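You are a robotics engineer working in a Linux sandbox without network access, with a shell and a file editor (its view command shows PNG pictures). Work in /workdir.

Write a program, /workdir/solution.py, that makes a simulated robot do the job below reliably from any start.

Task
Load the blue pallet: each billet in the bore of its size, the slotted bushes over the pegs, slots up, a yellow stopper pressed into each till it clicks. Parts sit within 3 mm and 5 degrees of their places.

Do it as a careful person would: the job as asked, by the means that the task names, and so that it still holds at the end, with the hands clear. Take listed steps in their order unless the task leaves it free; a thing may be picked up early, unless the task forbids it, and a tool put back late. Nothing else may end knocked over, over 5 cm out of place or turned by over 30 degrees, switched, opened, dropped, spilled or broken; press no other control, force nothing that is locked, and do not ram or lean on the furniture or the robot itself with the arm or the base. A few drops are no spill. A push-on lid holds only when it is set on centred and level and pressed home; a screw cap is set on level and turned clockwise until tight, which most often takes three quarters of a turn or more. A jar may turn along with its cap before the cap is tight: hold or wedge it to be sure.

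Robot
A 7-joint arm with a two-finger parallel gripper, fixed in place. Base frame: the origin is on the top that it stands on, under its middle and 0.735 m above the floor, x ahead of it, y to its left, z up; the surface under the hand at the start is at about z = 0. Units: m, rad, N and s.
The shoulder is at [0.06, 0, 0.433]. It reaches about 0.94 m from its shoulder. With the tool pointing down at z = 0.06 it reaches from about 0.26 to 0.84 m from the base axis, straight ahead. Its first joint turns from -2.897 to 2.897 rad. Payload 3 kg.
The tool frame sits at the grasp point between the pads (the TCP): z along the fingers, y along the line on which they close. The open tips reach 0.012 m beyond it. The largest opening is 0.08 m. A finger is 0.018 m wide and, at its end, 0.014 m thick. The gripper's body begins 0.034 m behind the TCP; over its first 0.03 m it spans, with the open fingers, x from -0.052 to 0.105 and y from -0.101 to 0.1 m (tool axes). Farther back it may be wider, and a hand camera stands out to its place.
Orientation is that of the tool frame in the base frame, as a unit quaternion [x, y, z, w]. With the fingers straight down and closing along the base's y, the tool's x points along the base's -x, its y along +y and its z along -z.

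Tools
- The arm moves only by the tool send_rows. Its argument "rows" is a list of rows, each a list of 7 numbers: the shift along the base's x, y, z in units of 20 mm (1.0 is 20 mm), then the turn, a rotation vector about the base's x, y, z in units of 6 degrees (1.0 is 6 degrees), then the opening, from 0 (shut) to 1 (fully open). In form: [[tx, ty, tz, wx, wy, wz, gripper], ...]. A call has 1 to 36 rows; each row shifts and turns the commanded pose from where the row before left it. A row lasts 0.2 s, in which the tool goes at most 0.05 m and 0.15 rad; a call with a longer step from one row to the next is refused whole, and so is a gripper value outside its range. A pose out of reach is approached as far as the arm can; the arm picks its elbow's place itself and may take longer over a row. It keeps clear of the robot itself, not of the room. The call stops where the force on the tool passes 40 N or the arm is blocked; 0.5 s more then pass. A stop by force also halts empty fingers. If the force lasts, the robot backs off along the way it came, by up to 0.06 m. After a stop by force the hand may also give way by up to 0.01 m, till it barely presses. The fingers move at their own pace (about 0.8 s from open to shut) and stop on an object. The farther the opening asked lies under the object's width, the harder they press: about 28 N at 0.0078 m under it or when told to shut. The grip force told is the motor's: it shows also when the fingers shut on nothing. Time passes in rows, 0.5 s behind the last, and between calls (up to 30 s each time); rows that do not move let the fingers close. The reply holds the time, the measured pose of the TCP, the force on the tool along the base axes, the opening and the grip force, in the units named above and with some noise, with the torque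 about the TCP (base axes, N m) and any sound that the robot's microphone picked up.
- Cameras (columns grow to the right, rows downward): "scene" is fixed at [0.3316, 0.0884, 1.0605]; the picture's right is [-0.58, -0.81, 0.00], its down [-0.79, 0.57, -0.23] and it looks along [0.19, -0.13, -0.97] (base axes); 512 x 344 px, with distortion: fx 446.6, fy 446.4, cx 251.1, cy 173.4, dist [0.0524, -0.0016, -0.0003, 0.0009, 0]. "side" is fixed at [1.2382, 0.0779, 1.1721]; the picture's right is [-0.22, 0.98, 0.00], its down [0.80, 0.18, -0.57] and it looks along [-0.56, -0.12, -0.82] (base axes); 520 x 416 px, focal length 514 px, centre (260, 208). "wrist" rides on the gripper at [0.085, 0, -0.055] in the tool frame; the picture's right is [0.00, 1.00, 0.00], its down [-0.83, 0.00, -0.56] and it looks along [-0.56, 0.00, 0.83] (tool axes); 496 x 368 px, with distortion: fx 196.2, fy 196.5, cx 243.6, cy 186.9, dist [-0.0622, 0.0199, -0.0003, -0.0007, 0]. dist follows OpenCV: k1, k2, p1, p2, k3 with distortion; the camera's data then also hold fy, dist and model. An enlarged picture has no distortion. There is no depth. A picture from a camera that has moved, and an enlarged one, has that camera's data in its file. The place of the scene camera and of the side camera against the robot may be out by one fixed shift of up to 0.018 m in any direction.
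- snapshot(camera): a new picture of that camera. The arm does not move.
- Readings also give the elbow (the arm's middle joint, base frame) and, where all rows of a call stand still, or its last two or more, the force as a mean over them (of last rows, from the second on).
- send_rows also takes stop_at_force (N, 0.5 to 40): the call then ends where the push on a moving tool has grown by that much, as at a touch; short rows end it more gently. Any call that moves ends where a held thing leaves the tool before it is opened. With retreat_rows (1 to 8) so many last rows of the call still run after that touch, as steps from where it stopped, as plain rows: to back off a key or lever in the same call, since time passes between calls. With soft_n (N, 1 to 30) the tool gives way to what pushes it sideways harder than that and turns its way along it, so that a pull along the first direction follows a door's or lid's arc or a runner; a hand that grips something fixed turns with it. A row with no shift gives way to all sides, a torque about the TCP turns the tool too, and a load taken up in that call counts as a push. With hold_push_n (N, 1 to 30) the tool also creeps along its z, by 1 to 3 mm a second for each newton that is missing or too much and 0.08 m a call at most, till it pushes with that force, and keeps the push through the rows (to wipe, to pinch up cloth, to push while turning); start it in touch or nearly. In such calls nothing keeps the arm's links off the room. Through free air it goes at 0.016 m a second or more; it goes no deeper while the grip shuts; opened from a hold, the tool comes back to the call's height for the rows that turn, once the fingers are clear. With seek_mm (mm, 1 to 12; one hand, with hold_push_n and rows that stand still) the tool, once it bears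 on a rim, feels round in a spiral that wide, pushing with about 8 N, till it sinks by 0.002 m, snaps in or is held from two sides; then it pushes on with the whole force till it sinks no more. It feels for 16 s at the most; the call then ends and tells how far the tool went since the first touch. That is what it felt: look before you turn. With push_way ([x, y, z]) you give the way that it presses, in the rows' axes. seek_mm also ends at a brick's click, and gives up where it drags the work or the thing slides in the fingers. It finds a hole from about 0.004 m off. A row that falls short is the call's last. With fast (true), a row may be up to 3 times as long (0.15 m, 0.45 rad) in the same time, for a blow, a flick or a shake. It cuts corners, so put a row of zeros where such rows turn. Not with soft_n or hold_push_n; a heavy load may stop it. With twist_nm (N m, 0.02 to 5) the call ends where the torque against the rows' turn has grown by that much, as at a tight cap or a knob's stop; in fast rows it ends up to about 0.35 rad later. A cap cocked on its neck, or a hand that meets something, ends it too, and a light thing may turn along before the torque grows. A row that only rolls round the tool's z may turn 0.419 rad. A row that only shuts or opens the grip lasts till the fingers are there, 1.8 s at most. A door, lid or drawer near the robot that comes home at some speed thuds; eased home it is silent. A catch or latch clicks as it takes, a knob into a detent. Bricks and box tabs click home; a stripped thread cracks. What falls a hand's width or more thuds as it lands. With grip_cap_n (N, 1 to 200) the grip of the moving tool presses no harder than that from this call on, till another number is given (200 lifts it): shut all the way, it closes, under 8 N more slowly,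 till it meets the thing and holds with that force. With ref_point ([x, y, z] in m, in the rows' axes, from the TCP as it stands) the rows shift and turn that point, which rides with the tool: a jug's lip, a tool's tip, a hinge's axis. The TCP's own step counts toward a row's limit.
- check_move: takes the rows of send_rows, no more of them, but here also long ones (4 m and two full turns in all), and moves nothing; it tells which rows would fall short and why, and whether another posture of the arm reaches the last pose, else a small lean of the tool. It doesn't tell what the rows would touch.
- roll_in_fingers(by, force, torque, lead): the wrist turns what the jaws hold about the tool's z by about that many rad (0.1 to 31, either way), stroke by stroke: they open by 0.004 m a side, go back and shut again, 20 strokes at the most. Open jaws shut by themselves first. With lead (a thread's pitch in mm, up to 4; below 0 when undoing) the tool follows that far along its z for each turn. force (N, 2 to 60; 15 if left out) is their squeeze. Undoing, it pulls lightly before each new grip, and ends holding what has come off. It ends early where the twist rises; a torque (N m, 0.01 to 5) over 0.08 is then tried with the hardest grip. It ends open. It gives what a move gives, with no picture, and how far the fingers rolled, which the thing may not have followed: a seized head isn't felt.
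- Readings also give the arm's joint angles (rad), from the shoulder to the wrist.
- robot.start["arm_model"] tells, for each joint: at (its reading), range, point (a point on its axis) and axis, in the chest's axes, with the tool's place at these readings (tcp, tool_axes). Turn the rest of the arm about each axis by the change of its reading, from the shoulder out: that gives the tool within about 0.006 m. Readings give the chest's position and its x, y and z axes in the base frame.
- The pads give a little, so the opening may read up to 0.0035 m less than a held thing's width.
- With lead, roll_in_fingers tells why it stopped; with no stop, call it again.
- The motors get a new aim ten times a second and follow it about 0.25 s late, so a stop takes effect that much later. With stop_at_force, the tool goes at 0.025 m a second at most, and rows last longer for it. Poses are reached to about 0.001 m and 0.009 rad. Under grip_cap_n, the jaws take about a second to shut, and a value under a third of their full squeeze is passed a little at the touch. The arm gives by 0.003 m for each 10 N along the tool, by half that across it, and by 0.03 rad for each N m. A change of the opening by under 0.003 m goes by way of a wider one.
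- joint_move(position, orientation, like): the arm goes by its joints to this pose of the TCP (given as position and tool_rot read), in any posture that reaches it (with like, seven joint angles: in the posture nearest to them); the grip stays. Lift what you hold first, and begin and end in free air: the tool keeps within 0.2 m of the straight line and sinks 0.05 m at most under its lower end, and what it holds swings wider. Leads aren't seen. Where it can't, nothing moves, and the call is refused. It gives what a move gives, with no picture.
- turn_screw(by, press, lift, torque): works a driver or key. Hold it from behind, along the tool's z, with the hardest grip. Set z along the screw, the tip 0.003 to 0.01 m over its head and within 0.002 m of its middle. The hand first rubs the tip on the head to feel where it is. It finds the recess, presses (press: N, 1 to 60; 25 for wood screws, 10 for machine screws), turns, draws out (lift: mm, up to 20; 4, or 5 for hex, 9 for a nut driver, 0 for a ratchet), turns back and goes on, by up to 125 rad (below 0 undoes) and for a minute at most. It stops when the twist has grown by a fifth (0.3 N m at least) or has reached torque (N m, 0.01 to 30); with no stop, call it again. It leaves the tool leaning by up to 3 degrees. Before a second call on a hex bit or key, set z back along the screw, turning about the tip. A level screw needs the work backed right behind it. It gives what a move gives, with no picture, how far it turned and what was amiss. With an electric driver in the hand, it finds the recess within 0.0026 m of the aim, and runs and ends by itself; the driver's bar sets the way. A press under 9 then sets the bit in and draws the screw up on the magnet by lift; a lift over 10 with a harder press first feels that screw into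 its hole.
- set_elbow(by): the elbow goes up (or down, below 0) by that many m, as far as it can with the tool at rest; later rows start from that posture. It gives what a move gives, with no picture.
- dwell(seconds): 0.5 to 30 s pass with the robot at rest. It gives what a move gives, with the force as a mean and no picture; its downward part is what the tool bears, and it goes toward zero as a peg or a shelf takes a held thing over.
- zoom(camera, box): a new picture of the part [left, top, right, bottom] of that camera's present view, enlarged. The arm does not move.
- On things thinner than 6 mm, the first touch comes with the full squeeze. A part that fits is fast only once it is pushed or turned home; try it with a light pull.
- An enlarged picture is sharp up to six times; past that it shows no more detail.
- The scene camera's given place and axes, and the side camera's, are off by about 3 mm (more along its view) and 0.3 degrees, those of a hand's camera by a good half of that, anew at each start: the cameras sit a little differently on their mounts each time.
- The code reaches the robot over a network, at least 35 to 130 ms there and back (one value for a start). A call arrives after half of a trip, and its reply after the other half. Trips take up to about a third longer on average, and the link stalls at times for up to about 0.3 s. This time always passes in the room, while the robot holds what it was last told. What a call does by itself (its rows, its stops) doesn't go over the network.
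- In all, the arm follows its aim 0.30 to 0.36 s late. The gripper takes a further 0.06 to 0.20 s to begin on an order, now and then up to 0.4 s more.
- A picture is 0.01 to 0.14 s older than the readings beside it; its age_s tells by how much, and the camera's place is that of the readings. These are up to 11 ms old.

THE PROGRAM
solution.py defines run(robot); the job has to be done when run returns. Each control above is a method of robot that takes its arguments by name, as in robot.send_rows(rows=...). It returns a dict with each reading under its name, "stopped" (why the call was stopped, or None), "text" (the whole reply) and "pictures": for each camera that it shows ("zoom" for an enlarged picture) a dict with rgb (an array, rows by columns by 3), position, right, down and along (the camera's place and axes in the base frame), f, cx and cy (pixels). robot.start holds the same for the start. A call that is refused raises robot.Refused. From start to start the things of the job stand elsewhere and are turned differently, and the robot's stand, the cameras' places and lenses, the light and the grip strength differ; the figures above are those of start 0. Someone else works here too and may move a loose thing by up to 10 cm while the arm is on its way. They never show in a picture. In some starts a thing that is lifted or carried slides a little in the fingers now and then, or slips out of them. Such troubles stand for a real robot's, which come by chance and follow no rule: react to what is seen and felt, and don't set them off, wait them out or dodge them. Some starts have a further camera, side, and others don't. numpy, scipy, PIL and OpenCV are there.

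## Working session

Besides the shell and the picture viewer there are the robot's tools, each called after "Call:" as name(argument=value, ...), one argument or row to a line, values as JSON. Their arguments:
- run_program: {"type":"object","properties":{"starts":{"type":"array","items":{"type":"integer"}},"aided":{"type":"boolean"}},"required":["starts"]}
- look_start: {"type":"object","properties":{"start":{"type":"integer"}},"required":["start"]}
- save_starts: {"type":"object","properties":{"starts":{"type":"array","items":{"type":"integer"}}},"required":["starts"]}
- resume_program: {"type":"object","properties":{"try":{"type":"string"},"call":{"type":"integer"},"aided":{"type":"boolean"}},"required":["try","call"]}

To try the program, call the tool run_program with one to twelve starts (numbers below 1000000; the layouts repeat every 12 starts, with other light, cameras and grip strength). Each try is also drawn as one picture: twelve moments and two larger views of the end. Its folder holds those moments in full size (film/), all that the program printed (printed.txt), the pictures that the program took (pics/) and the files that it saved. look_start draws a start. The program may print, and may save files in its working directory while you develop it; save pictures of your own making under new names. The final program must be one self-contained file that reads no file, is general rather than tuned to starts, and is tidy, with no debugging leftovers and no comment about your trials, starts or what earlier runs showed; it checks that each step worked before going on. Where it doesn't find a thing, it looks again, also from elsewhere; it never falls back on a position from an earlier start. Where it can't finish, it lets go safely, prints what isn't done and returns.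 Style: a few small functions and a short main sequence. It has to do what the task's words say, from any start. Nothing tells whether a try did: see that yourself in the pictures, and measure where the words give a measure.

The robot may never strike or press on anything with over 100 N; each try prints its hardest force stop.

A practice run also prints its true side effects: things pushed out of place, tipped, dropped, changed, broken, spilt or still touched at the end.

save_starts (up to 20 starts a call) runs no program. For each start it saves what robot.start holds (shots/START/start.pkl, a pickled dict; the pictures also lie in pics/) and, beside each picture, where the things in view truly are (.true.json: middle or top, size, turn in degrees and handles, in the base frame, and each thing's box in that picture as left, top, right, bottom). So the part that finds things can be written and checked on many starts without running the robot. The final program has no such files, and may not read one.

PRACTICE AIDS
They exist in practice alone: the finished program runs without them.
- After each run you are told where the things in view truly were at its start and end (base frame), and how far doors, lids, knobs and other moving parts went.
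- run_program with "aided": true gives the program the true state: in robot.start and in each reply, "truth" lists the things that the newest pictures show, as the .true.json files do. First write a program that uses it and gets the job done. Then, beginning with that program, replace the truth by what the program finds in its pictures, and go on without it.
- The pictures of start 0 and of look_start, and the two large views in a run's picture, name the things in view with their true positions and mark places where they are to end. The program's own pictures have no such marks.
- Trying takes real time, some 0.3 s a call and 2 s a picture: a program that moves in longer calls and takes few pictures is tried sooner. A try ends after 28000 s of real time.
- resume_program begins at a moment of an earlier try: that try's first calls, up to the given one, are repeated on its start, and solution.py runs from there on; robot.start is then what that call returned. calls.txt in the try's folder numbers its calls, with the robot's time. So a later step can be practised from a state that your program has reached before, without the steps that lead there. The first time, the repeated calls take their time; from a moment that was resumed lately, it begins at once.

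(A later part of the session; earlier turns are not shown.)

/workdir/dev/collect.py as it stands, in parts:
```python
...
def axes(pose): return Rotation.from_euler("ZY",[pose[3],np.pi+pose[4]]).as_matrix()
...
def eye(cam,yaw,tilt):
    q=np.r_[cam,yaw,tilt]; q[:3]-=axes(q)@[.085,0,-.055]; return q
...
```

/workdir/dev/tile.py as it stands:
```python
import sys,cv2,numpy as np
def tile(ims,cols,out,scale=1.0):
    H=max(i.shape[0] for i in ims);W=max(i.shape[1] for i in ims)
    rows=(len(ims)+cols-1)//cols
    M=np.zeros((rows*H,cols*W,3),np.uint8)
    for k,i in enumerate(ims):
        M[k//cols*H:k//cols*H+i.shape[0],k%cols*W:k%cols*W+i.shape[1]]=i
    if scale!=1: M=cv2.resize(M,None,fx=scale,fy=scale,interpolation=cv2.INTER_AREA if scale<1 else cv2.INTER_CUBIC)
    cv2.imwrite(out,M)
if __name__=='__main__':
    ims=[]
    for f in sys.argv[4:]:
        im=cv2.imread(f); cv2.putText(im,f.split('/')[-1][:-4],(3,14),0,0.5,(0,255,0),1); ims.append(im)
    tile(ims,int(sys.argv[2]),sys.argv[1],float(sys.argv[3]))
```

View /workdir/dev/a.png

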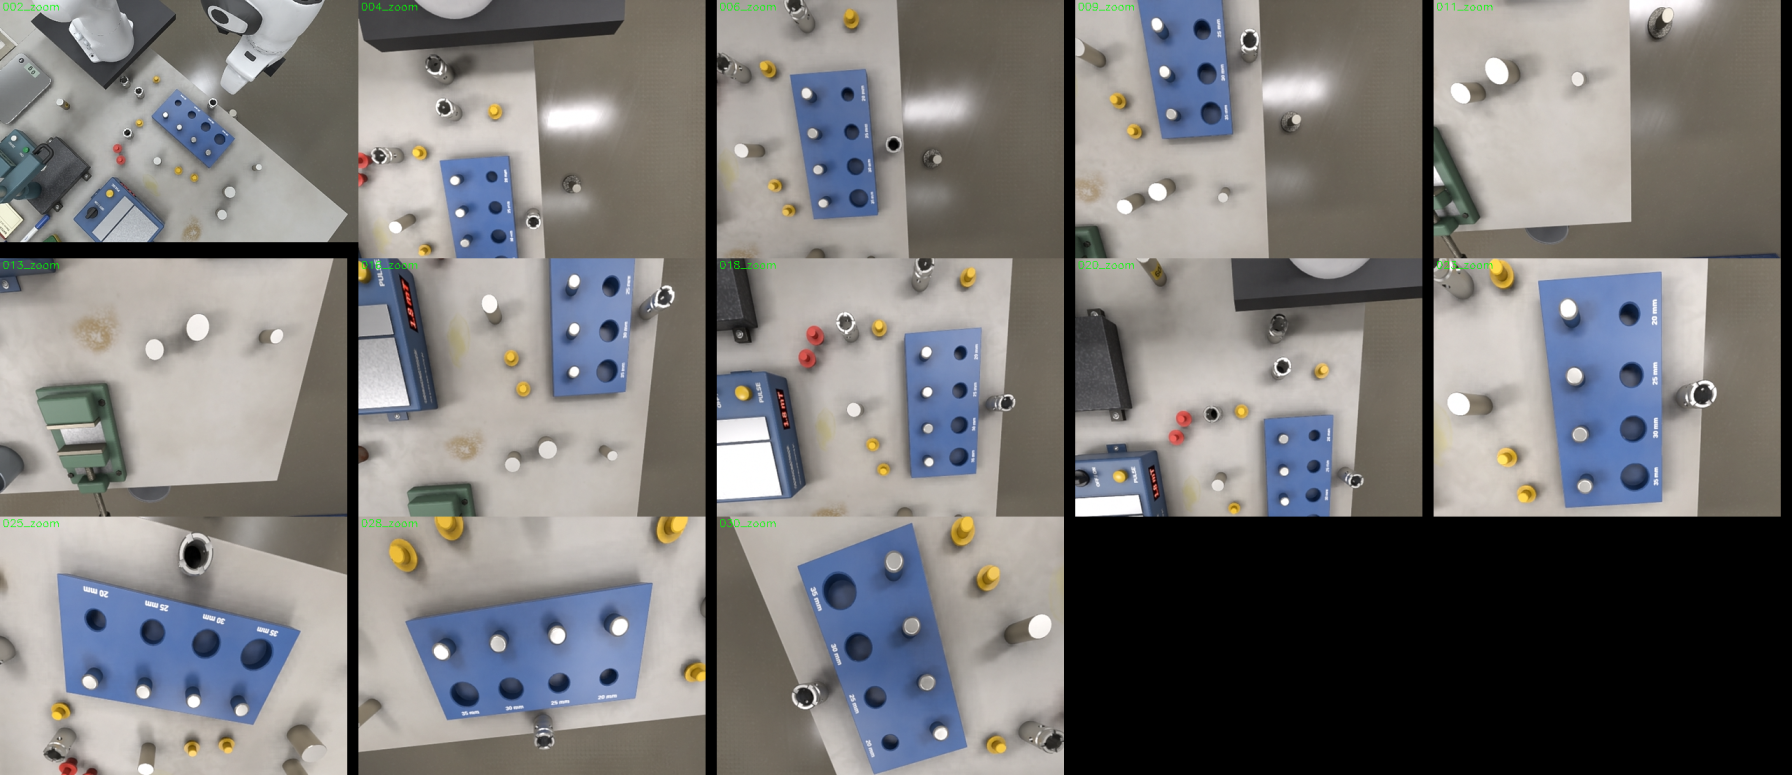

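```bash
cd /workdir; cat > dev/p1_model.py <<'E'
"""Load the blue pallet: billets into their bores, bushes over the pegs, a stopper into each bush.

Things are found by fitting the edges of simple solids to pictures of the hand camera, which is
first calibrated on the pallet. A pose is [x, y, z, yaw, tilt]: a turn about the vertical, then one
about the level y axis. It gives the TCP for the tool and the middle of the foot for a part.
"""
from collections import namedtuple
from dataclasses import dataclass
from functools import cached_property

import cv2
import numpy as np
from scipy import ndimage
from scipy.spatial.transform import Rotation

# ---------------------------------------------------------------- shapes

# stack: coaxial cylinders and rings: further round edges, as (radius, heights) from the foot;
# width: the diameter at the grip; tip: how far above the foot the fingertips end.
Kind = namedtuple("Kind", "name stack rings width tip")
BILLETS = [Kind(f"{mm} mm billet", ((mm / 2000, 0, 0.05),), (), mm / 1000, 0.026) for mm in (20, 25, 30, 35)]
BUSH = Kind("slotted bush", ((0.015, 0, 0.05),), ((0.0103, 0.05), (0.015, 0.0395), (0.0103, 0)), 0.03, 0.026)
STOPPER = Kind("stopper", ((0.009, 0, 0.009), (0.013, 0.009, 0.012), (0.007, 0.012, 0.025)), (), 0.014, 0.0128)
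PEG = Kind("peg", ((0.0095, 0, 0.0225),), ((0.0077, 0.024),), 0, 0)

PLATE = np.array([0.13, 0.065, 0.028])  # half length, half width and height of the pallet
COLUMNS = (-0.093, -0.031, 0.031, 0.093)
BORE_ROW, PEG_ROW, BORE_MOUTH = 0.030, -0.033, 0.0018

# place: where the foot ends, on the pallet; depth: how far the part sinks in on its way there.
Seat = namedtuple("Seat", "kind place depth")
SEATS = ([Seat(kind, (x, BORE_ROW, 0.008), 0.020) for kind, x in zip(BILLETS, COLUMNS)]
         + [Seat(BUSH, (x, PEG_ROW, 0.028), 0.024) for x in COLUMNS]
         + [Seat(STOPPER, (x, PEG_ROW, 0.069), 0.009) for x in COLUMNS])

CAMERA_PLACE = np.array([0.085, 0, -0.055])  # in the tool frame
SHOULDER = np.array([0.06, 0, 0.433])
UP = np.array([0.0, 0.0, 1.0])

Part = namedtuple("Part", "kind pose")
Solid = namedtuple("Solid", "origin axes low high round")  # a box, or the cylinder along z within it


def axes_of(pose, flip=0.0):
    cy, sy, ct, st = np.cos(pose[3]), np.sin(pose[3]), np.cos(pose[4] + flip), np.sin(pose[4] + flip)
    return np.array([[cy * ct, -sy, cy * st], [sy * ct, cy, sy * st], [-st, 0, ct]])


def tool_axes(pose):
    """At no tilt the fingers point straight down; a positive tilt raises the camera."""
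    return axes_of(pose, np.pi)


def placed(pose, local):
    """The upright pose of a point that is given in the frame of another pose."""
    return np.r_[pose[:3] + axes_of(pose) @ local, pose[3], 0]


def middle(part):
    return placed(part.pose, UP * part.kind.stack[-1][2] / 2)[:3]


def azimuth(point):
    return np.arctan2(point[1] - SHOULDER[1], point[0] - SHOULDER[0])


def part_solids(part):
    return [Solid(part.pose[:3], axes_of(part.pose), np.array([-r, -r, z0]), np.array([r, r, z1]), True)
            for r, z0, z1 in part.kind.stack]


def plate_solid(pallet):
    return Solid(pallet[:3], axes_of(pallet), PLATE * (-1, -1, 0), PLATE, False)


def hand_boxes(opening):
    """Fingertips, fingers, palm, side box, camera, its stalk and the wrist, in the tool frame."""
    h = opening / 2
    fingers = [((-0.009, h, -0.011), (0.009, h + 0.0145, 0.012)),
               ((-0.0105, h + 0.006, -0.023), (0.0105, h + 0.021, -0.011)),
               ((-0.0105, h + 0.008, -0.036), (0.0105, h + 0.027, -0.023))]
    fingers += [((lo[0], -hi[1], lo[2]), (hi[0], -lo[1], hi[2])) for lo, hi in fingers]
    body = [((-0.022, -0.101, -0.065), (0.022, 0.101, -0.034)), ((-0.031, -0.104, -0.115), (0.031, 0.104, -0.065)),
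            ((-0.052, -0.022, -0.088), (-0.022, 0.022, -0.04)), ((0.072, -0.016, -0.08), (0.107, 0.016, -0.04)),
            ((0.03, -0.006, -0.105), (0.08, 0.006, -0.068)), ((-0.045, -0.085, -0.165), (0.05, 0.05, -0.115)),
            ((-0.05, -0.05, -0.24), (0.05, 0.05, -0.165))]
    return [(np.array(lo), np.array(hi)) for lo, hi in fingers + body]


def ray_span(solid, starts, ways, grow=0.0):
    """How far along each ray it enters and leaves the solid; it misses where the first is larger."""
    p, d = (starts - solid.origin) @ solid.axes, ways @ solid.axes + 1e-12
    t0, t1 = (solid.low - grow - p) / d, (solid.high + grow - p) / d
    enter, leave = np.minimum(t0, t1).max(-1), np.maximum(t0, t1).min(-1)
    if solid.round:
        p, d = p[..., :2], d[..., :2]
        nearest = -(p * d).sum(-1) / (d * d).sum(-1)
        room = (solid.high[0] + grow) ** 2 - ((p + nearest[..., None] * d) ** 2).sum(-1)
        half = np.sign(room) * np.sqrt(np.abs(room) / (d * d).sum(-1))
        enter, leave = np.maximum(enter, nearest - half), np.minimum(leave, nearest + half)
    return enter, leave


def ring(radius, centre):
    """Points and tangents, 2 mm apart, of a level circle."""
    a = np.linspace(0, 2 * np.pi, int(radius * 3142), endpoint=False)
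    return np.c_[radius * np.cos(a), radius * np.sin(a), 0 * a] + centre, np.c_[-np.sin(a), np.cos(a), 0 * a]


def line(start, end, spacing=0.002):
    way = np.subtract(end, start)
    count = max(1, int(np.linalg.norm(way) / spacing))
    share = (np.arange(count)[:, None] + 0.5) / count
    return start + share * way, np.tile(way / np.linalg.norm(way), (count, 1))


def joined(curves, pose=np.zeros(5)):
    points, tangents = (np.vstack(column) @ axes_of(pose).T for column in zip(*curves))
    return points + pose[:3], tangents


def part_edges(part, eye):
    """The rims of a part and its sides as they are seen from a point."""
    x, y, _ = (eye - part.pose[:3]) @ axes_of(part.pose)
    curves = [ring(r, UP * z) for r, z in part.kind.rings]
    for r, z0, z1 in part.kind.stack:
        curves += [ring(r, UP * z0), ring(r, UP * z1)]
        if np.hypot(x, y) > r:
            for a in np.arctan2(y, x) + np.arccos(r / np.hypot(x, y)) * np.array([-1, 1]):
                side = r * np.array([np.cos(a), np.sin(a), 0])
                curves.append(line(side + UP * z0, side + UP * z1))
    return joined(curves, part.pose)


def pallet_parts(pallet, filled):
    """What stands on the pallet: the parts that are loaded and the pegs that are still bare."""
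    return [Part(seat.kind if seat in filled else PEG, placed(pallet, seat.place))
            for seat in SEATS if seat in filled or seat.kind is BUSH]


def pallet_model(pallet, filled):
    """The edges of the pallet with its load, as a function of the eye, and the solids that hide them."""
    corners = PLATE * np.array([(1, 1, 1), (-1, 1, 1), (-1, -1, 1), (1, -1, 1)])
    flat = [line(corners[i - 1], corners[i], 0.003) for i in range(4)]
    flat += [ring(seat.kind.width / 2 + BORE_MOUTH, (*seat.place[:2], PLATE[2])) for seat in SEATS[:4]]
    parts = pallet_parts(pallet, filled)
    solids = [plate_solid(pallet)] + [solid for part in parts for solid in part_solids(part)]
    return lambda eye: joined([joined(flat, pallet)] + [part_edges(part, eye) for part in parts]), solids


def part_model(part, others=()):
    return lambda eye: part_edges(part, eye), part_solids(part) + list(others)


E
cat > dev/p2_vision.py <<'E'
# ---------------------------------------------------------------- vision

@dataclass
class View:
    """An undistorted picture with the camera's place and axes (right, down, along) and what hides the scene."""
    rgb: np.ndarray
    focal: float
    centre: np.ndarray
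    eye: np.ndarray
    axes: np.ndarray
    blinds: list

    @cached_property
    def smooth(self):
        return cv2.GaussianBlur(self.rgb.astype(np.float32), (0, 0), 0.8)

    @cached_property
    def slopes(self):
        return [cv2.Sobel(self.smooth, cv2.CV_32F, *order, scale=1 / 8) for order in ((1, 0), (0, 1))]

    def project(self, points):
        local = (points - self.eye) @ self.axes
        return self.centre + self.focal * local[..., :2] / np.maximum(local[..., 2:], 1e-3)

    def shows(self, points, solids=()):
        pixels = self.project(points)
        clear = ((pixels > 2) & (pixels < np.array(self.rgb.shape[1::-1]) - 3)).all(-1)
        for solid in solids:
            enter, leave = ray_span(solid, points, self.eye - points, -0.0002)
            clear &= (enter > leave) | (leave < 0)
        return clear

    def sample(self, image, points):
        """The values of an image at a two-dimensional array of points."""
        return cv2.remap(image, self.project(points).astype(np.float32), None, cv2.INTER_LINEAR)


Edges = namedtuple("Edges", "points normals offsets support")


def trace(view, model, reach):
    """Look across each visible edge of a model for the picture's nearest edge that runs the same way."""
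    edges, solids = model
    points, tangents = edges(view.eye)
    seen = view.shows(points, solids + view.blinds)
    points, tangents = points[seen], tangents[seen]
    if not len(points):
        return Edges(points, points, np.zeros(0), np.zeros(0))
    normals = np.cross(points - view.eye, tangents)
    normals /= np.linalg.norm(normals, axis=1, keepdims=True)
    way = view.project(points + 1e-4 * tangents) - view.project(points)
    wx, wy = (way / np.linalg.norm(way, axis=1, keepdims=True)).T[..., None, None]
    steps = np.linspace(-reach, reach, 21)
    gx, gy = (view.sample(g, points[:, None] + steps[:, None] * normals[:, None]) for g in view.slopes)
    across, along = ((gx * wy - gy * wx) ** 2).mean(-1), ((gx * wx + gy * wy) ** 2).mean(-1)
    match = (across - 3 * along) / (across + along + 2.0)
    best = (match * across ** 0.25 * (1 - 0.6 * (steps / reach) ** 2)).argmax(1)
    return Edges(points, normals, steps[best], np.maximum(match[np.arange(len(best)), best], 0))


def support(views, model, reach=0.0008):
    """For each visible edge point of a model, from 0 to 1, how well the pictures bear it out."""
    return np.concatenate([trace(view, model, reach).support for view in views])


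def robust_step(slopes, edges, reach, away, spread):
    """The change of the unknowns that best lays a model on the edges found; `away` is their distance from the guess."""
    slopes = np.vstack(slopes) * spread
    offsets, strength = (np.concatenate(column) for column in zip(*[(e.offsets, e.support) for e in edges]))
    step = np.zeros(len(spread))
    for _ in range(5):
        weight = strength ** 2 / (reach ** 2 + (4 * (offsets - slopes @ step)) ** 2)
        weighted = slopes.T * weight
        step = np.linalg.solve(weighted @ slopes + np.eye(len(spread)), weighted @ offsets - away / spread)
    return step * spread


def pose_slopes(edges, pose):
    """How far each edge moves across itself with each of the five numbers of a pose."""
    lever = np.cross(edges.points - pose[:3], edges.normals)
    return np.c_[edges.normals, lever[:, 2], lever @ axes_of(pose)[:, 1]]


def fit(views, model_at, guess, spread, reaches):
    """Refine a pose; `spread` tells how far off each of its numbers may be."""
    pose, spread = guess, np.array(spread) + 1e-9
    for reach in reaches:
        edges = [trace(view, model_at(pose), reach) for view in views]
        pose = pose + robust_step([pose_slopes(e, pose) for e in edges], edges, reach, pose - guess, spread)
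    return pose


class Grid:
    """A square of the bench, cut into cells."""

    def __init__(self, centre, half, cell):
        self.cell, self.corner = cell, np.asarray(centre[:2]) - half
        steps = np.arange(0, 2 * half, cell)
        self.xy = np.stack(np.meshgrid(steps, steps, indexing="ij"), -1) + self.corner

    def points(self, z):
        return np.dstack([self.xy, np.full(self.xy.shape[:2], z)])

    def cells(self, points):
        index = np.clip(np.rint((points[..., :2] - self.corner) / self.cell), 0, len(self.xy) - 1).astype(int)
        return index[..., 0], index[..., 1]

    def peaks(self, score, count, apart):
        """The cells of the highest local maxima."""
        found = np.argwhere(score == ndimage.maximum_filter(score, int(2 * apart / self.cell)))
        return [tuple(cell) for cell in found[np.argsort(-score[tuple(found.T)])[:count]]]


def hue_share(rgb, low, high, saturation):
    """1 where a colour is saturated and its hue, in degrees, lies in a range, else 0."""
    hsv = cv2.cvtColor(rgb, cv2.COLOR_RGB2HSV)
    return ((hsv[..., 0] > low) & (hsv[..., 0] < high) & (hsv[..., 1] > saturation)).astype(np.float32)


def find_pallet(view, filled=()):
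    """The pose of the pallet: the blue patch of its size whose edges fit best. None if none fits."""
    grid = Grid((0.3, 0), 0.9, 0.004)
    blue = hue_share(view.sample(view.smooth, grid.points(PLATE[2])), 195, 250, 0.2)
    window = Grid((0, 0), 0.18, grid.cell)
    yaws, scores = np.radians(np.arange(0, 180, 5)), []
    for yaw in yaws:
        beyond = (np.abs(window.points(0) @ axes_of((0, 0, 0, yaw, 0))) - PLATE)[..., :2].max(-1)
        inside, around = beyond < 0, (beyond > 0.004) & (beyond < 0.024)
        scores.append(cv2.filter2D(blue, -1, inside / inside.sum() - around / around.sum()))
    scores, best, best_quality = np.array(scores), None, 0.45
    for cell in grid.peaks(scores.max(0), 3, 0.08):
        for turn in (0, np.pi):
            guess = np.r_[grid.xy[cell], 0, yaws[scores[:, cell[0], cell[1]].argmax()] + turn, 0]
            pose = fit([view], lambda p: pallet_model(p, filled), guess, (0.01, 0.01, 0.01, 0.1, 0),
                       (0.008, 0.006, 0.004, 0.003, 0.002))
            held = support([view], pallet_model(pose, filled), 0.0015)
            if len(held) > 300 and scores.max(0)[cell] > 0.5 and held.mean() > best_quality:
                best, best_quality = pose, held.mean()
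    return best


def calibrate(views, pallet):
    """Fit the pallet together with the camera's shift and turn on its mount; the views are corrected in place."""
    spread = np.array([0.02, 0.02, 0.003, 0.1, 1e-9] + [0.002] * 3 + [0.003] * 3)
    total = np.zeros(len(spread))
    for reach in (0.005, 0.003, 0.002, 0.0015, 0.001, 0.001, 0.001):
        pose = pallet + total[:5]
        edges = [trace(view, pallet_model(pose, ()), reach) for view in views]
        slopes = [np.c_[pose_slopes(e, pose), -e.normals @ v.axes, np.cross(e.normals, e.points - v.eye) @ v.axes]
                  for e, v in zip(edges, views)]
        step = robust_step(slopes, edges, reach, total, spread)
        total += step
        for view in views:
            view.eye, view.axes = nudged(view.eye, view.axes, step[5:])
    return pallet + total[:5], total[5:]


def nudged(place, axes, change):
    """A frame after a small shift and turn along its own axes."""
    return place + axes @ change[:3], axes @ Rotation.from_rotvec(change[3:]).as_matrix()


def edge_field(views, grid, z):
    """The directions of the edges that the views agree on at a height, as doubled angles."""
    points = grid.points(z)
    total, count = np.zeros((2, *points.shape[:2]), np.float32), np.zeros(points.shape[:2], np.float32)
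    for view in views:
        flat, seen = view.sample(view.smooth, points), view.shows(points)
        gy, gx = (cv2.Sobel(flat, cv2.CV_32F, *order, scale=1 / 8) for order in ((1, 0), (0, 1)))
        xx, yy, xy = (gx * gx).mean(-1), (gy * gy).mean(-1), (gx * gy).mean(-1)
        total += seen * np.array([xx - yy, 2 * xy]) / (xx + yy + 6.0)
        count += seen
    return total / np.maximum(count, 1.5)


def match_curve(field, grid, curve):
    """For each cell, how well a level curve round it lies on the edges of a field."""
    points, tangents = curve
    window = Grid((0, 0), 24.5 * grid.cell, grid.cell)
    window.corner = window.corner + grid.cell / 2
    angle = 2 * np.arctan2(tangents[:, 1], tangents[:, 0])
    score = 0
    for layer, weight in zip(field, (-np.cos(angle), -np.sin(angle))):
        kernel = np.zeros((49, 49), np.float32)
        np.add.at(kernel, window.cells(points), weight / len(points))
        score = score + cv2.filter2D(layer, -1, kernel)
    return score


def standing_guesses(views, grid, kinds, floor):
    """Upright parts whose widest upper rim shows in the views."""
    fields = {}
    for kind in kinds:
        radius, _, top = max(kind.stack)
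        if top not in fields:
            fields[top] = edge_field(views, grid, floor + top)
        score = match_curve(fields[top], grid, ring(radius, 0))
        for cell in grid.peaks(score, 14 if kind in (BUSH, STOPPER) else 8, 0.012):
            yield Part(kind, np.r_[grid.xy[cell], floor, 0, 0])


def colour_fits(views, part):
    """A stopper is yellow; the other parts are bare metal, which mirrors the pallet but no warm colour."""
    height = part.kind.stack[-1][2]
    core = joined([ring(0.004, UP * height * share) for share in (0.7, 0.95)], part.pose)[0]
    shares = [(hue_share(colours, 30, 65, 0.55).mean(), 1 - hue_share(colours, 40, 330, 0.0).mean()
               if cv2.cvtColor(colours, cv2.COLOR_RGB2HSV)[..., 1].mean() > 0.4 else 0)
              for view in views if view.shows(core, view.blinds).all()
              for colours in [view.sample(view.smooth, core[None])]]
    yellow, warm = np.median(shares, axis=0) if shares else (0, 1)
    return yellow > 0.6 if part.kind is STOPPER else yellow < 0.4 and warm < 0.5


def refine(views, part, others, reaches):
    """Fit a part where it rests. Gives the part, the mean support and the evidence, which grows with each edge seen."""
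    views = [view for view in views if view.shows(middle(part))]
    if not views:
        return part, 0, 0
    spread = (0.005, 0.005, 0, 0.2 if 0.1 < part.pose[4] < 3 else 0, 0)
    part = Part(part.kind, fit(views, lambda p: part_model(Part(part.kind, p), others), part.pose, spread, reaches))
    held = support(views, part_model(part, others))
    if len(held) < 25 or not colour_fits(views, part):
        return part, 0, 0
    return part, held.mean(), (held - 0.4).sum() / len(views)
E
cat > dev/load.py <<'E'
import pickle,glob,json,sys,time
sys.path.insert(0,'dev')
from tile import tile
exec(open('dev/p1_model.py').read()+open('dev/p2_vision.py').read())
np.set_printoptions(precision=4,suppress=True,linewidth=160)
def mk(r,mount):
    p=r['pic']; c=np.array([p['cx'],p['cy']])-.5
    if r['cam']!='wrist': return View(p['rgb'],p['f'],c,p['position'],np.c_[p['right'],p['down'],p['along']],[])
    R=Rotation.from_quat(r['now']['tool_rot']).as_matrix(); t=np.array(r['now']['position'])
    return View(p['rgb'],p['f'],c,t+R@mount[0],R@mount[1],[Solid(t,R,lo,hi,False) for lo,hi in hand_boxes(r['now']['width'])[:7]])
def mount0(st):
    R=Rotation.from_quat(st['tool_rot']).as_matrix(); p=st['pictures']['wrist']
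    return CAMERA_PLACE,Rotation.from_matrix(R.T@np.c_[p['right'],p['down'],p['along']]).as_matrix()
KN={'thirty five millimetre billet':BILLETS[3],'thirty millimetre billet':BILLETS[2],'twenty five millimetre billet':BILLETS[1],'twenty millimetre billet':BILLETS[0],'slotted bush':BUSH,'bush stopper':STOPPER}
def draw(view,models,scale=1):
    im=cv2.resize(view.rgb[...,::-1],None,fx=scale,fy=scale,interpolation=cv2.INTER_CUBIC).copy()
    for m in models:
        e=trace(view,m,0.0008)
        for u,s in zip(view.project(e.points),e.support): cv2.circle(im,tuple(np.round(((u+.5)*scale-.5)*16).astype(int)),14,(0,int(255*s),int(255*(1-s))),-1,cv2.LINE_AA,4)
    return im
E
cat > dev/t1.py <<'E'
exec(open('dev/load.py').read())
for f in sorted(glob.glob('runs/011_*/survey.pkl')):
    D=pickle.load(open(f,'rb')); m=mount0(D['start']); rec=D['rec']
    t=time.time(); P=find_pallet(mk(rec[0],m)); t1=time.time()-t
    cal=[mk(r,m) for r in rec if r['tag']=='cal']
    P1=find_pallet(cal[0]); t=time.time()
    P2,e=calibrate(cal,P1); m=nudged(*m,e)
    print(f,'scene',P,'%.1fs'%t1,'cal',P2,e*1000,'%.1fs'%(time.time()-t),[round(float(support([v],pallet_model(P2,())).mean()),2) for v in cal])
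    V=[mk(r,m) for r in rec if r['tag']=='survey']
    T=[(KN[x['name']],np.array(x['centre'])) for x in D['start']['truth'] if x['name'] in KN]
    t=time.time(); out=[]
    for g in standing_guesses(V,Grid(P2,0.55,0.0015),BILLETS+[BUSH,STOPPER],P2[2]):
        p,q,ev=refine(V,g,[plate_solid(P2)],(0.003,0.002,0.001))
        k,c=min(T,key=lambda x:np.linalg.norm(x[1][:2]-p.pose[:2])); d=np.linalg.norm(c[:2]-p.pose[:2])
        out.append((k is p.kind and d<0.004,d<0.02,p.kind.name[:4],round(float(q),2),round(float(ev)),round(float(d*1000),1),np.round(p.pose[:2],2).tolist()))
    print('  %.1fs true'%(time.time()-t),len([o for o in out if o[0]]),[o[2:6] for o in out if o[0]])
    print('  wrongkind',[o[2:5] for o in sorted(out,key=lambda o:-o[3]) if not o[0] and o[1]][:6])
    print('  false',[o[2:5]+(o[6],) for o in sorted(out,key=lambda o:-o[3]) if not o[1]][:4])
E
python3 dev/t1.py
```

```text
runs/011_start0/survey.pkl scene [ 0.5415 -0.0291  0.0073 -0.0045  0.    ] 0.8s cal [ 0.5399 -0.0246 -0.0001  0.0011  0.    ] [ 0.2258  0.5612 -0.4478 -2.5742 -1.1894 -1.3831] 0.2s [0.92, 0.93, 0.93, 0.91]
  2.9s true 12 [('20 m', 0.74, 33, 0.3), ('25 m', 0.77, 40, 0.9), ('30 m', 0.78, 37, 0.9), ('35 m', 0.81, 48, 0.3), ('slot', 0.73, 59, 0.6), ('slot', 0.7, 54, 0.6), ('slot', 0.75, 60, 1.0), ('slot', 0.72, 56, 0.5), ('stop', 0.78, 42, 0.5), ('stop', 0.76, 40, 0.9), ('stop', 0.72, 35, 0.3), ('stop', 0.72, 35, 0.4)]
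  wrongkind [('30 m', 0.75, 42), ('30 m', 0.74, 41), ('30 m', 0.72, 39), ('30 m', 0.69, 36), ('25 m', 0.68, 24), ('25 m', 0.68, 30)]
  false [('25 m', 0.84, 48, [0.16, -0.26]), ('20 m', 0.75, 19, [0.63, -0.06]), ('20 m', 0.74, 18, [0.45, -0.06]), ('20 m', 0.7, 16, [0.57, -0.06])]
runs/011_start1/survey.pkl scene [ 0.3704 -0.4004  0.0025  5.4978 -0.    ] 0.7s cal [ 0.364  -0.3994  0.0012  5.4954  0.    ] [-0.1917 -0.9053 -2.5812 -1.235  -1.2675 -1.6147] 0.2s [0.92, 0.92, 0.92, 0.92]
  2.7s true 12 [('20 m', 0.81, 37, 0.5), ('25 m', 0.77, 40, 0.2), ('30 m', 0.84, 54, 0.9), ('35 m', 0.77, 49, 0.9), ('slot', 0.75, 62, 0.8), ('slot', 0.71, 54, 0.8), ('slot', 0.73, 56, 0.2), ('slot', 0.74, 61, 0.5), ('stop', 0.76, 39, 1.1), ('stop', 0.73, 36, 0.5), ('stop', 0.7, 34, 0.3), ('stop', 0.7, 33, 0.7)]
  wrongkind [('30 m', 0.76, 43), ('30 m', 0.76, 43), ('30 m', 0.73, 38), ('30 m', 0.71, 38), ('slot', 0.69, 53), ('25 m', 0.65, 28)]
  false [('20 m', 0.76, 18, [0.36, -0.45]), ('20 m', 0.74, 18, [0.27, -0.36]), ('20 m', 0.73, 12, [0.41, -0.49]), ('20 m', 0.7, 16, [0.32, -0.4])]
runs/011_start10/survey.pkl scene [ 0.4495 -0.034   0.0071 -0.0009  0.    ] 0.6s cal [ 0.44   -0.0249  0.0007 -0.0001  0.    ] [-0.9811 -0.2429  2.2438  0.2804  0.1224  0.0791] 0.2s [0.92, 0.93, 0.93, 0.92]
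  2.6s true 12 [('20 m', 0.73, 33, 0.3), ('25 m', 0.84, 46, 0.9), ('30 m', 0.85, 54, 0.4), ('35 m', 0.84, 58, 0.5), ('slot', 0.73, 54, 0.8), ('slot', 0.71, 49, 0.5), ('slot', 0.62, 39, 0.4), ('slot', 0.71, 54, 0.1), ('stop', 0.82, 47, 0.5), ('stop', 0.77, 41, 0.8), ('stop', 0.78, 42, 0.4), ('stop', 0.73, 37, 1.1)]
  wrongkind [('30 m', 0.73, 37), ('30 m', 0.73, 39), ('slot', 0.72, 56), ('30 m', 0.71, 34), ('25 m', 0.67, 29), ('25 m', 0.65, 28)]
  false [('20 m', 0.77, 20, [0.41, -0.06]), ('20 m', 0.76, 19, [0.47, -0.06]), ('20 m', 0.73, 18, [0.53, -0.06]), ('20 m', 0.7, 16, [0.35, -0.06])]
runs/011_start3/survey.pkl scene [0.3935 0.3625 0.0044 0.7844 0.    ] 0.6s cal [ 0.3997  0.3642 -0.0003  0.784   0.    ] [-0.2039 -0.0473 -1.5158  0.614  -1.7273 -0.9827] 0.2s [0.91, 0.93, 0.91, 0.91]
  2.8s true 12 [('20 m', 0.8, 34, 0.2), ('25 m', 0.78, 41, 0.4), ('30 m', 0.8, 42, 0.6), ('35 m', 0.83, 57, 0.9), ('slot', 0.69, 51, 0.6), ('slot', 0.65, 39, 0.9), ('slot', 0.7, 50, 0.7), ('slot', 0.66, 46, 0.5), ('stop', 0.78, 42, 1.3), ('stop', 0.73, 33, 0.3), ('stop', 0.66, 28, 1.2), ('stop', 0.66, 28, 0.4)]
  wrongkind [('30 m', 0.7, 36), ('30 m', 0.7, 36), ('slot', 0.69, 44), ('30 m', 0.65, 30), ('30 m', 0.64, 25), ('25 m', 0.63, 22)]
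  false [('25 m', 0.85, 50, [0.3, -0.07]), ('20 m', 0.75, 15, [0.49, 0.41]), ('20 m', 0.72, 14, [0.44, 0.36]), ('20 m', 0.68, 15, [0.4, 0.32])]
runs/011_start6/survey.pkl scene [ 0.4518  0.0329  0.0029 -0.0027 -0.    ] 0.7s cal [ 0.4399  0.0251 -0.0007  0.0031 -0.    ] [-0.7547 -1.0138 -0.8726  2.0745 -0.7026 -0.6936] 0.2s [0.92, 0.9, 0.92, 0.91]
  2.8s true 11 [('25 m', 0.84, 48, 0.9), ('30 m', 0.71, 31, 0.2), ('35 m', 0.79, 51, 0.5), ('slot', 0.7, 52, 0.5), ('slot', 0.69, 45, 0.8), ('slot', 0.67, 48, 0.3), ('slot', 0.7, 53, 1.0), ('stop', 0.81, 41, 0.2), ('stop', 0.81, 45, 0.3), ('stop', 0.76, 39, 1.0), ('stop', 0.81, 45, 0.3)]
  wrongkind [('30 m', 0.7, 36), ('30 m', 0.7, 32), ('30 m', 0.68, 34), ('30 m', 0.66, 31), ('30 m', 0.66, 31), ('20 m', 0.62, 22)]
  false [('20 m', 0.75, 18, [0.41, -0.01]), ('20 m', 0.72, 17, [0.47, -0.01]), ('20 m', 0.68, 15, [0.53, -0.01]), ('20 m', 0.67, 14, [0.35, -0.01])]
runs/011_start9/survey.pkl scene [ 0.5315 -0.0259 -0.0037  0.0027  0.    ] 0.7s cal [ 0.54   -0.0246 -0.0001 -0.0013  0.    ] [ 0.0968  1.0541 -0.281   0.3182 -1.7335 -1.7408] 0.2s [0.89, 0.87, 0.87, 0.89]
  2.9s true 11 [('25 m', 0.71, 34, 1.7), ('30 m', 0.72, 34, 0.7), ('35 m', 0.82, 55, 0.3), ('slot', 0.71, 46, 1.0), ('slot', 0.68, 48, 0.5), ('slot', 0.67, 48, 0.2), ('slot', 0.65, 37, 1.0), ('stop', 0.71, 34, 0.4), ('stop', 0.71, 34, 0.7), ('stop', 0.68, 31, 0.3), ('stop', 0.73, 35, 0.3)]
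  wrongkind [('30 m', 0.71, 31), ('30 m', 0.67, 33), ('30 m', 0.65, 30), ('30 m', 0.64, 29), ('35 m', 0.63, 26), ('25 m', 0.62, 24)]
  false [('25 m', 0.81, 46, [0.16, -0.26]), ('20 m', 0.72, 17, [0.45, -0.06]), ('20 m', 0.71, 16, [0.57, -0.06]), ('20 m', 0.71, 13, [0.51, -0.06])]
```

```bash
cd /workdir; ls; ls dev; cat dev/p1_model.py
```

```text
dev
pics
runs
shots
solution.py
start0
a.png
b.png
ba.py
ba2.py
collect.py
lib0.py
lib1.py
load.py
lst.py
m_scene0.png
m_scene1.png
m_side0.png
m_side1.png
m_wrist0.png
m_wrist1.png
meas.py
mont.py
p1_model.py
p2_vision.py
rect.py
t1.py
tile.py
"""Load the blue pallet: billets into their bores, bushes over the pegs, a stopper into each bush.

Things are found by fitting the edges of simple solids to pictures of the hand camera, which is
first calibrated on the pallet. A pose is [x, y, z, yaw, tilt]: a turn about the vertical, then one
about the level y axis. It gives the TCP for the tool and the middle of the foot for a part.
"""
from collections import namedtuple
from dataclasses import dataclass
from functools import cached_property

import cv2
import numpy as np
from scipy import ndimage
from scipy.spatial.transform import Rotation

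# ---------------------------------------------------------------- shapes

# stack: coaxial cylinders and rings: further round edges, as (radius, heights) from the foot;
# width: the diameter at the grip; tip: how far above the foot the fingertips end.
Kind = namedtuple("Kind", "name stack rings width tip")
BILLETS = [Kind(f"{mm} mm billet", ((mm / 2000, 0, 0.05),), (), mm / 1000, 0.026) for mm in (20, 25, 30, 35)]
BUSH = Kind("slotted bush", ((0.015, 0, 0.05),), ((0.0103, 0.05), (0.015, 0.0395), (0.0103, 0)), 0.03, 0.026)
STOPPER = Kind("stopper", ((0.009, 0, 0.009), (0.013, 0.009, 0.012), (0.007, 0.012, 0.025)), (), 0.014, 0.0128)
PEG = Kind("peg", ((0.0095, 0, 0.0225),), ((0.0077, 0.024),), 0, 0)

PLATE = np.array([0.13, 0.065, 0.028])  # half length, half width and height of the pallet
COLUMNS = (-0.093, -0.031, 0.031, 0.093)
BORE_ROW, PEG_ROW, BORE_MOUTH = 0.030, -0.033, 0.0018

# place: where the foot ends, on the pallet; depth: how far the part sinks in on its way there.
Seat = namedtuple("Seat", "kind place depth")
SEATS = ([Seat(kind, (x, BORE_ROW, 0.008), 0.020) for kind, x in zip(BILLETS, COLUMNS)]
         + [Seat(BUSH, (x, PEG_ROW, 0.028), 0.024) for x in COLUMNS]
         + [Seat(STOPPER, (x, PEG_ROW, 0.069), 0.009) for x in COLUMNS])

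CAMERA_PLACE = np.array([0.085, 0, -0.055])  # in the tool frame
SHOULDER = np.array([0.06, 0, 0.433])
UP = np.array([0.0, 0.0, 1.0])

Part = namedtuple("Part", "kind pose")
Solid = namedtuple("Solid", "origin axes low high round")  # a box, or the cylinder along z within it


def axes_of(pose, flip=0.0):
    cy, sy, ct, st = np.cos(pose[3]), np.sin(pose[3]), np.cos(pose[4] + flip), np.sin(pose[4] + flip)
    return np.array([[cy * ct, -sy, cy * st], [sy * ct, cy, sy * st], [-st, 0, ct]])


def tool_axes(pose):
    """At no tilt the fingers point straight down; a positive tilt raises the camera."""
    return axes_of(pose, np.pi)


def placed(pose, local):
    """The upright pose of a point that is given in the frame of another pose."""
    return np.r_[pose[:3] + axes_of(pose) @ local, pose[3], 0]


def middle(part):
    return placed(part.pose, UP * part.kind.stack[-1][2] / 2)[:3]


def azimuth(point):
    return np.arctan2(point[1] - SHOULDER[1], point[0] - SHOULDER[0])


def part_solids(part):
    return [Solid(part.pose[:3], axes_of(part.pose), np.array([-r, -r, z0]), np.array([r, r, z1]), True)
            for r, z0, z1 in part.kind.stack]


def plate_solid(pallet):
    return Solid(pallet[:3], axes_of(pallet), PLATE * (-1, -1, 0), PLATE, False)


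def hand_boxes(opening):
    """Fingertips, fingers, palm, side box, camera, its stalk and the wrist, in the tool frame."""
    h = opening / 2
    fingers = [((-0.009, h, -0.011), (0.009, h + 0.0145, 0.012)),
               ((-0.0105, h + 0.006, -0.023), (0.0105, h + 0.021, -0.011)),
               ((-0.0105, h + 0.008, -0.036), (0.0105, h + 0.027, -0.023))]
    fingers += [((lo[0], -hi[1], lo[2]), (hi[0], -lo[1], hi[2])) for lo, hi in fingers]
    body = [((-0.022, -0.101, -0.065), (0.022, 0.101, -0.034)), ((-0.031, -0.104, -0.115), (0.031, 0.104, -0.065)),
            ((-0.052, -0.022, -0.088), (-0.022, 0.022, -0.04)), ((0.072, -0.016, -0.08), (0.107, 0.016, -0.04)),
            ((0.03, -0.006, -0.105), (0.08, 0.006, -0.068)), ((-0.045, -0.085, -0.165), (0.05, 0.05, -0.115)),
            ((-0.05, -0.05, -0.24), (0.05, 0.05, -0.165))]
    return [(np.array(lo), np.array(hi)) for lo, hi in fingers + body]


def ray_span(solid, starts, ways, grow=0.0):
    """How far along each ray it enters and leaves the solid; it misses where the first is larger."""
    p, d = (starts - solid.origin) @ solid.axes, ways @ solid.axes + 1e-12
    t0, t1 = (solid.low - grow - p) / d, (solid.high + grow - p) / d
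    enter, leave = np.minimum(t0, t1).max(-1), np.maximum(t0, t1).min(-1)
    if solid.round:
        p, d = p[..., :2], d[..., :2]
        nearest = -(p * d).sum(-1) / (d * d).sum(-1)
        room = (solid.high[0] + grow) ** 2 - ((p + nearest[..., None] * d) ** 2).sum(-1)
        half = np.sign(room) * np.sqrt(np.abs(room) / (d * d).sum(-1))
        enter, leave = np.maximum(enter, nearest - half), np.minimum(leave, nearest + half)
    return enter, leave


def ring(radius, centre):
    """Points and tangents, 2 mm apart, of a level circle."""
    a = np.linspace(0, 2 * np.pi, int(radius * 3142), endpoint=False)
    return np.c_[radius * np.cos(a), radius * np.sin(a), 0 * a] + centre, np.c_[-np.sin(a), np.cos(a), 0 * a]


def line(start, end, spacing=0.002):
    way = np.subtract(end, start)
    count = max(1, int(np.linalg.norm(way) / spacing))
    share = (np.arange(count)[:, None] + 0.5) / count
    return start + share * way, np.tile(way / np.linalg.norm(way), (count, 1))


def joined(curves, pose=np.zeros(5)):
    points, tangents = (np.vstack(column) @ axes_of(pose).T for column in zip(*curves))
    return points + pose[:3], tangents


def part_edges(part, eye):
    """The rims of a part and its sides as they are seen from a point."""
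    x, y, _ = (eye - part.pose[:3]) @ axes_of(part.pose)
    curves = [ring(r, UP * z) for r, z in part.kind.rings]
    for r, z0, z1 in part.kind.stack:
        curves += [ring(r, UP * z0), ring(r, UP * z1)]
        if np.hypot(x, y) > r:
            for a in np.arctan2(y, x) + np.arccos(r / np.hypot(x, y)) * np.array([-1, 1]):
                side = r * np.array([np.cos(a), np.sin(a), 0])
                curves.append(line(side + UP * z0, side + UP * z1))
    return joined(curves, part.pose)


def pallet_parts(pallet, filled):
    """What stands on the pallet: the parts that are loaded and the pegs that are still bare."""
    return [Part(seat.kind if seat in filled else PEG, placed(pallet, seat.place))
            for seat in SEATS if seat in filled or seat.kind is BUSH]


def pallet_model(pallet, filled):
    """The edges of the pallet with its load, as a function of the eye, and the solids that hide them."""
    corners = PLATE * np.array([(1, 1, 1), (-1, 1, 1), (-1, -1, 1), (1, -1, 1)])
    flat = [line(corners[i - 1], corners[i], 0.003) for i in range(4)]
    flat += [ring(seat.kind.width / 2 + BORE_MOUTH, (*seat.place[:2], PLATE[2])) for seat in SEATS[:4]]
    parts = pallet_parts(pallet, filled)
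    solids = [plate_solid(pallet)] + [solid for part in parts for solid in part_solids(part)]
    return lambda eye: joined([joined(flat, pallet)] + [part_edges(part, eye) for part in parts]), solids


def part_model(part, others=()):
    return lambda eye: part_edges(part, eye), part_solids(part) + list(others)
```

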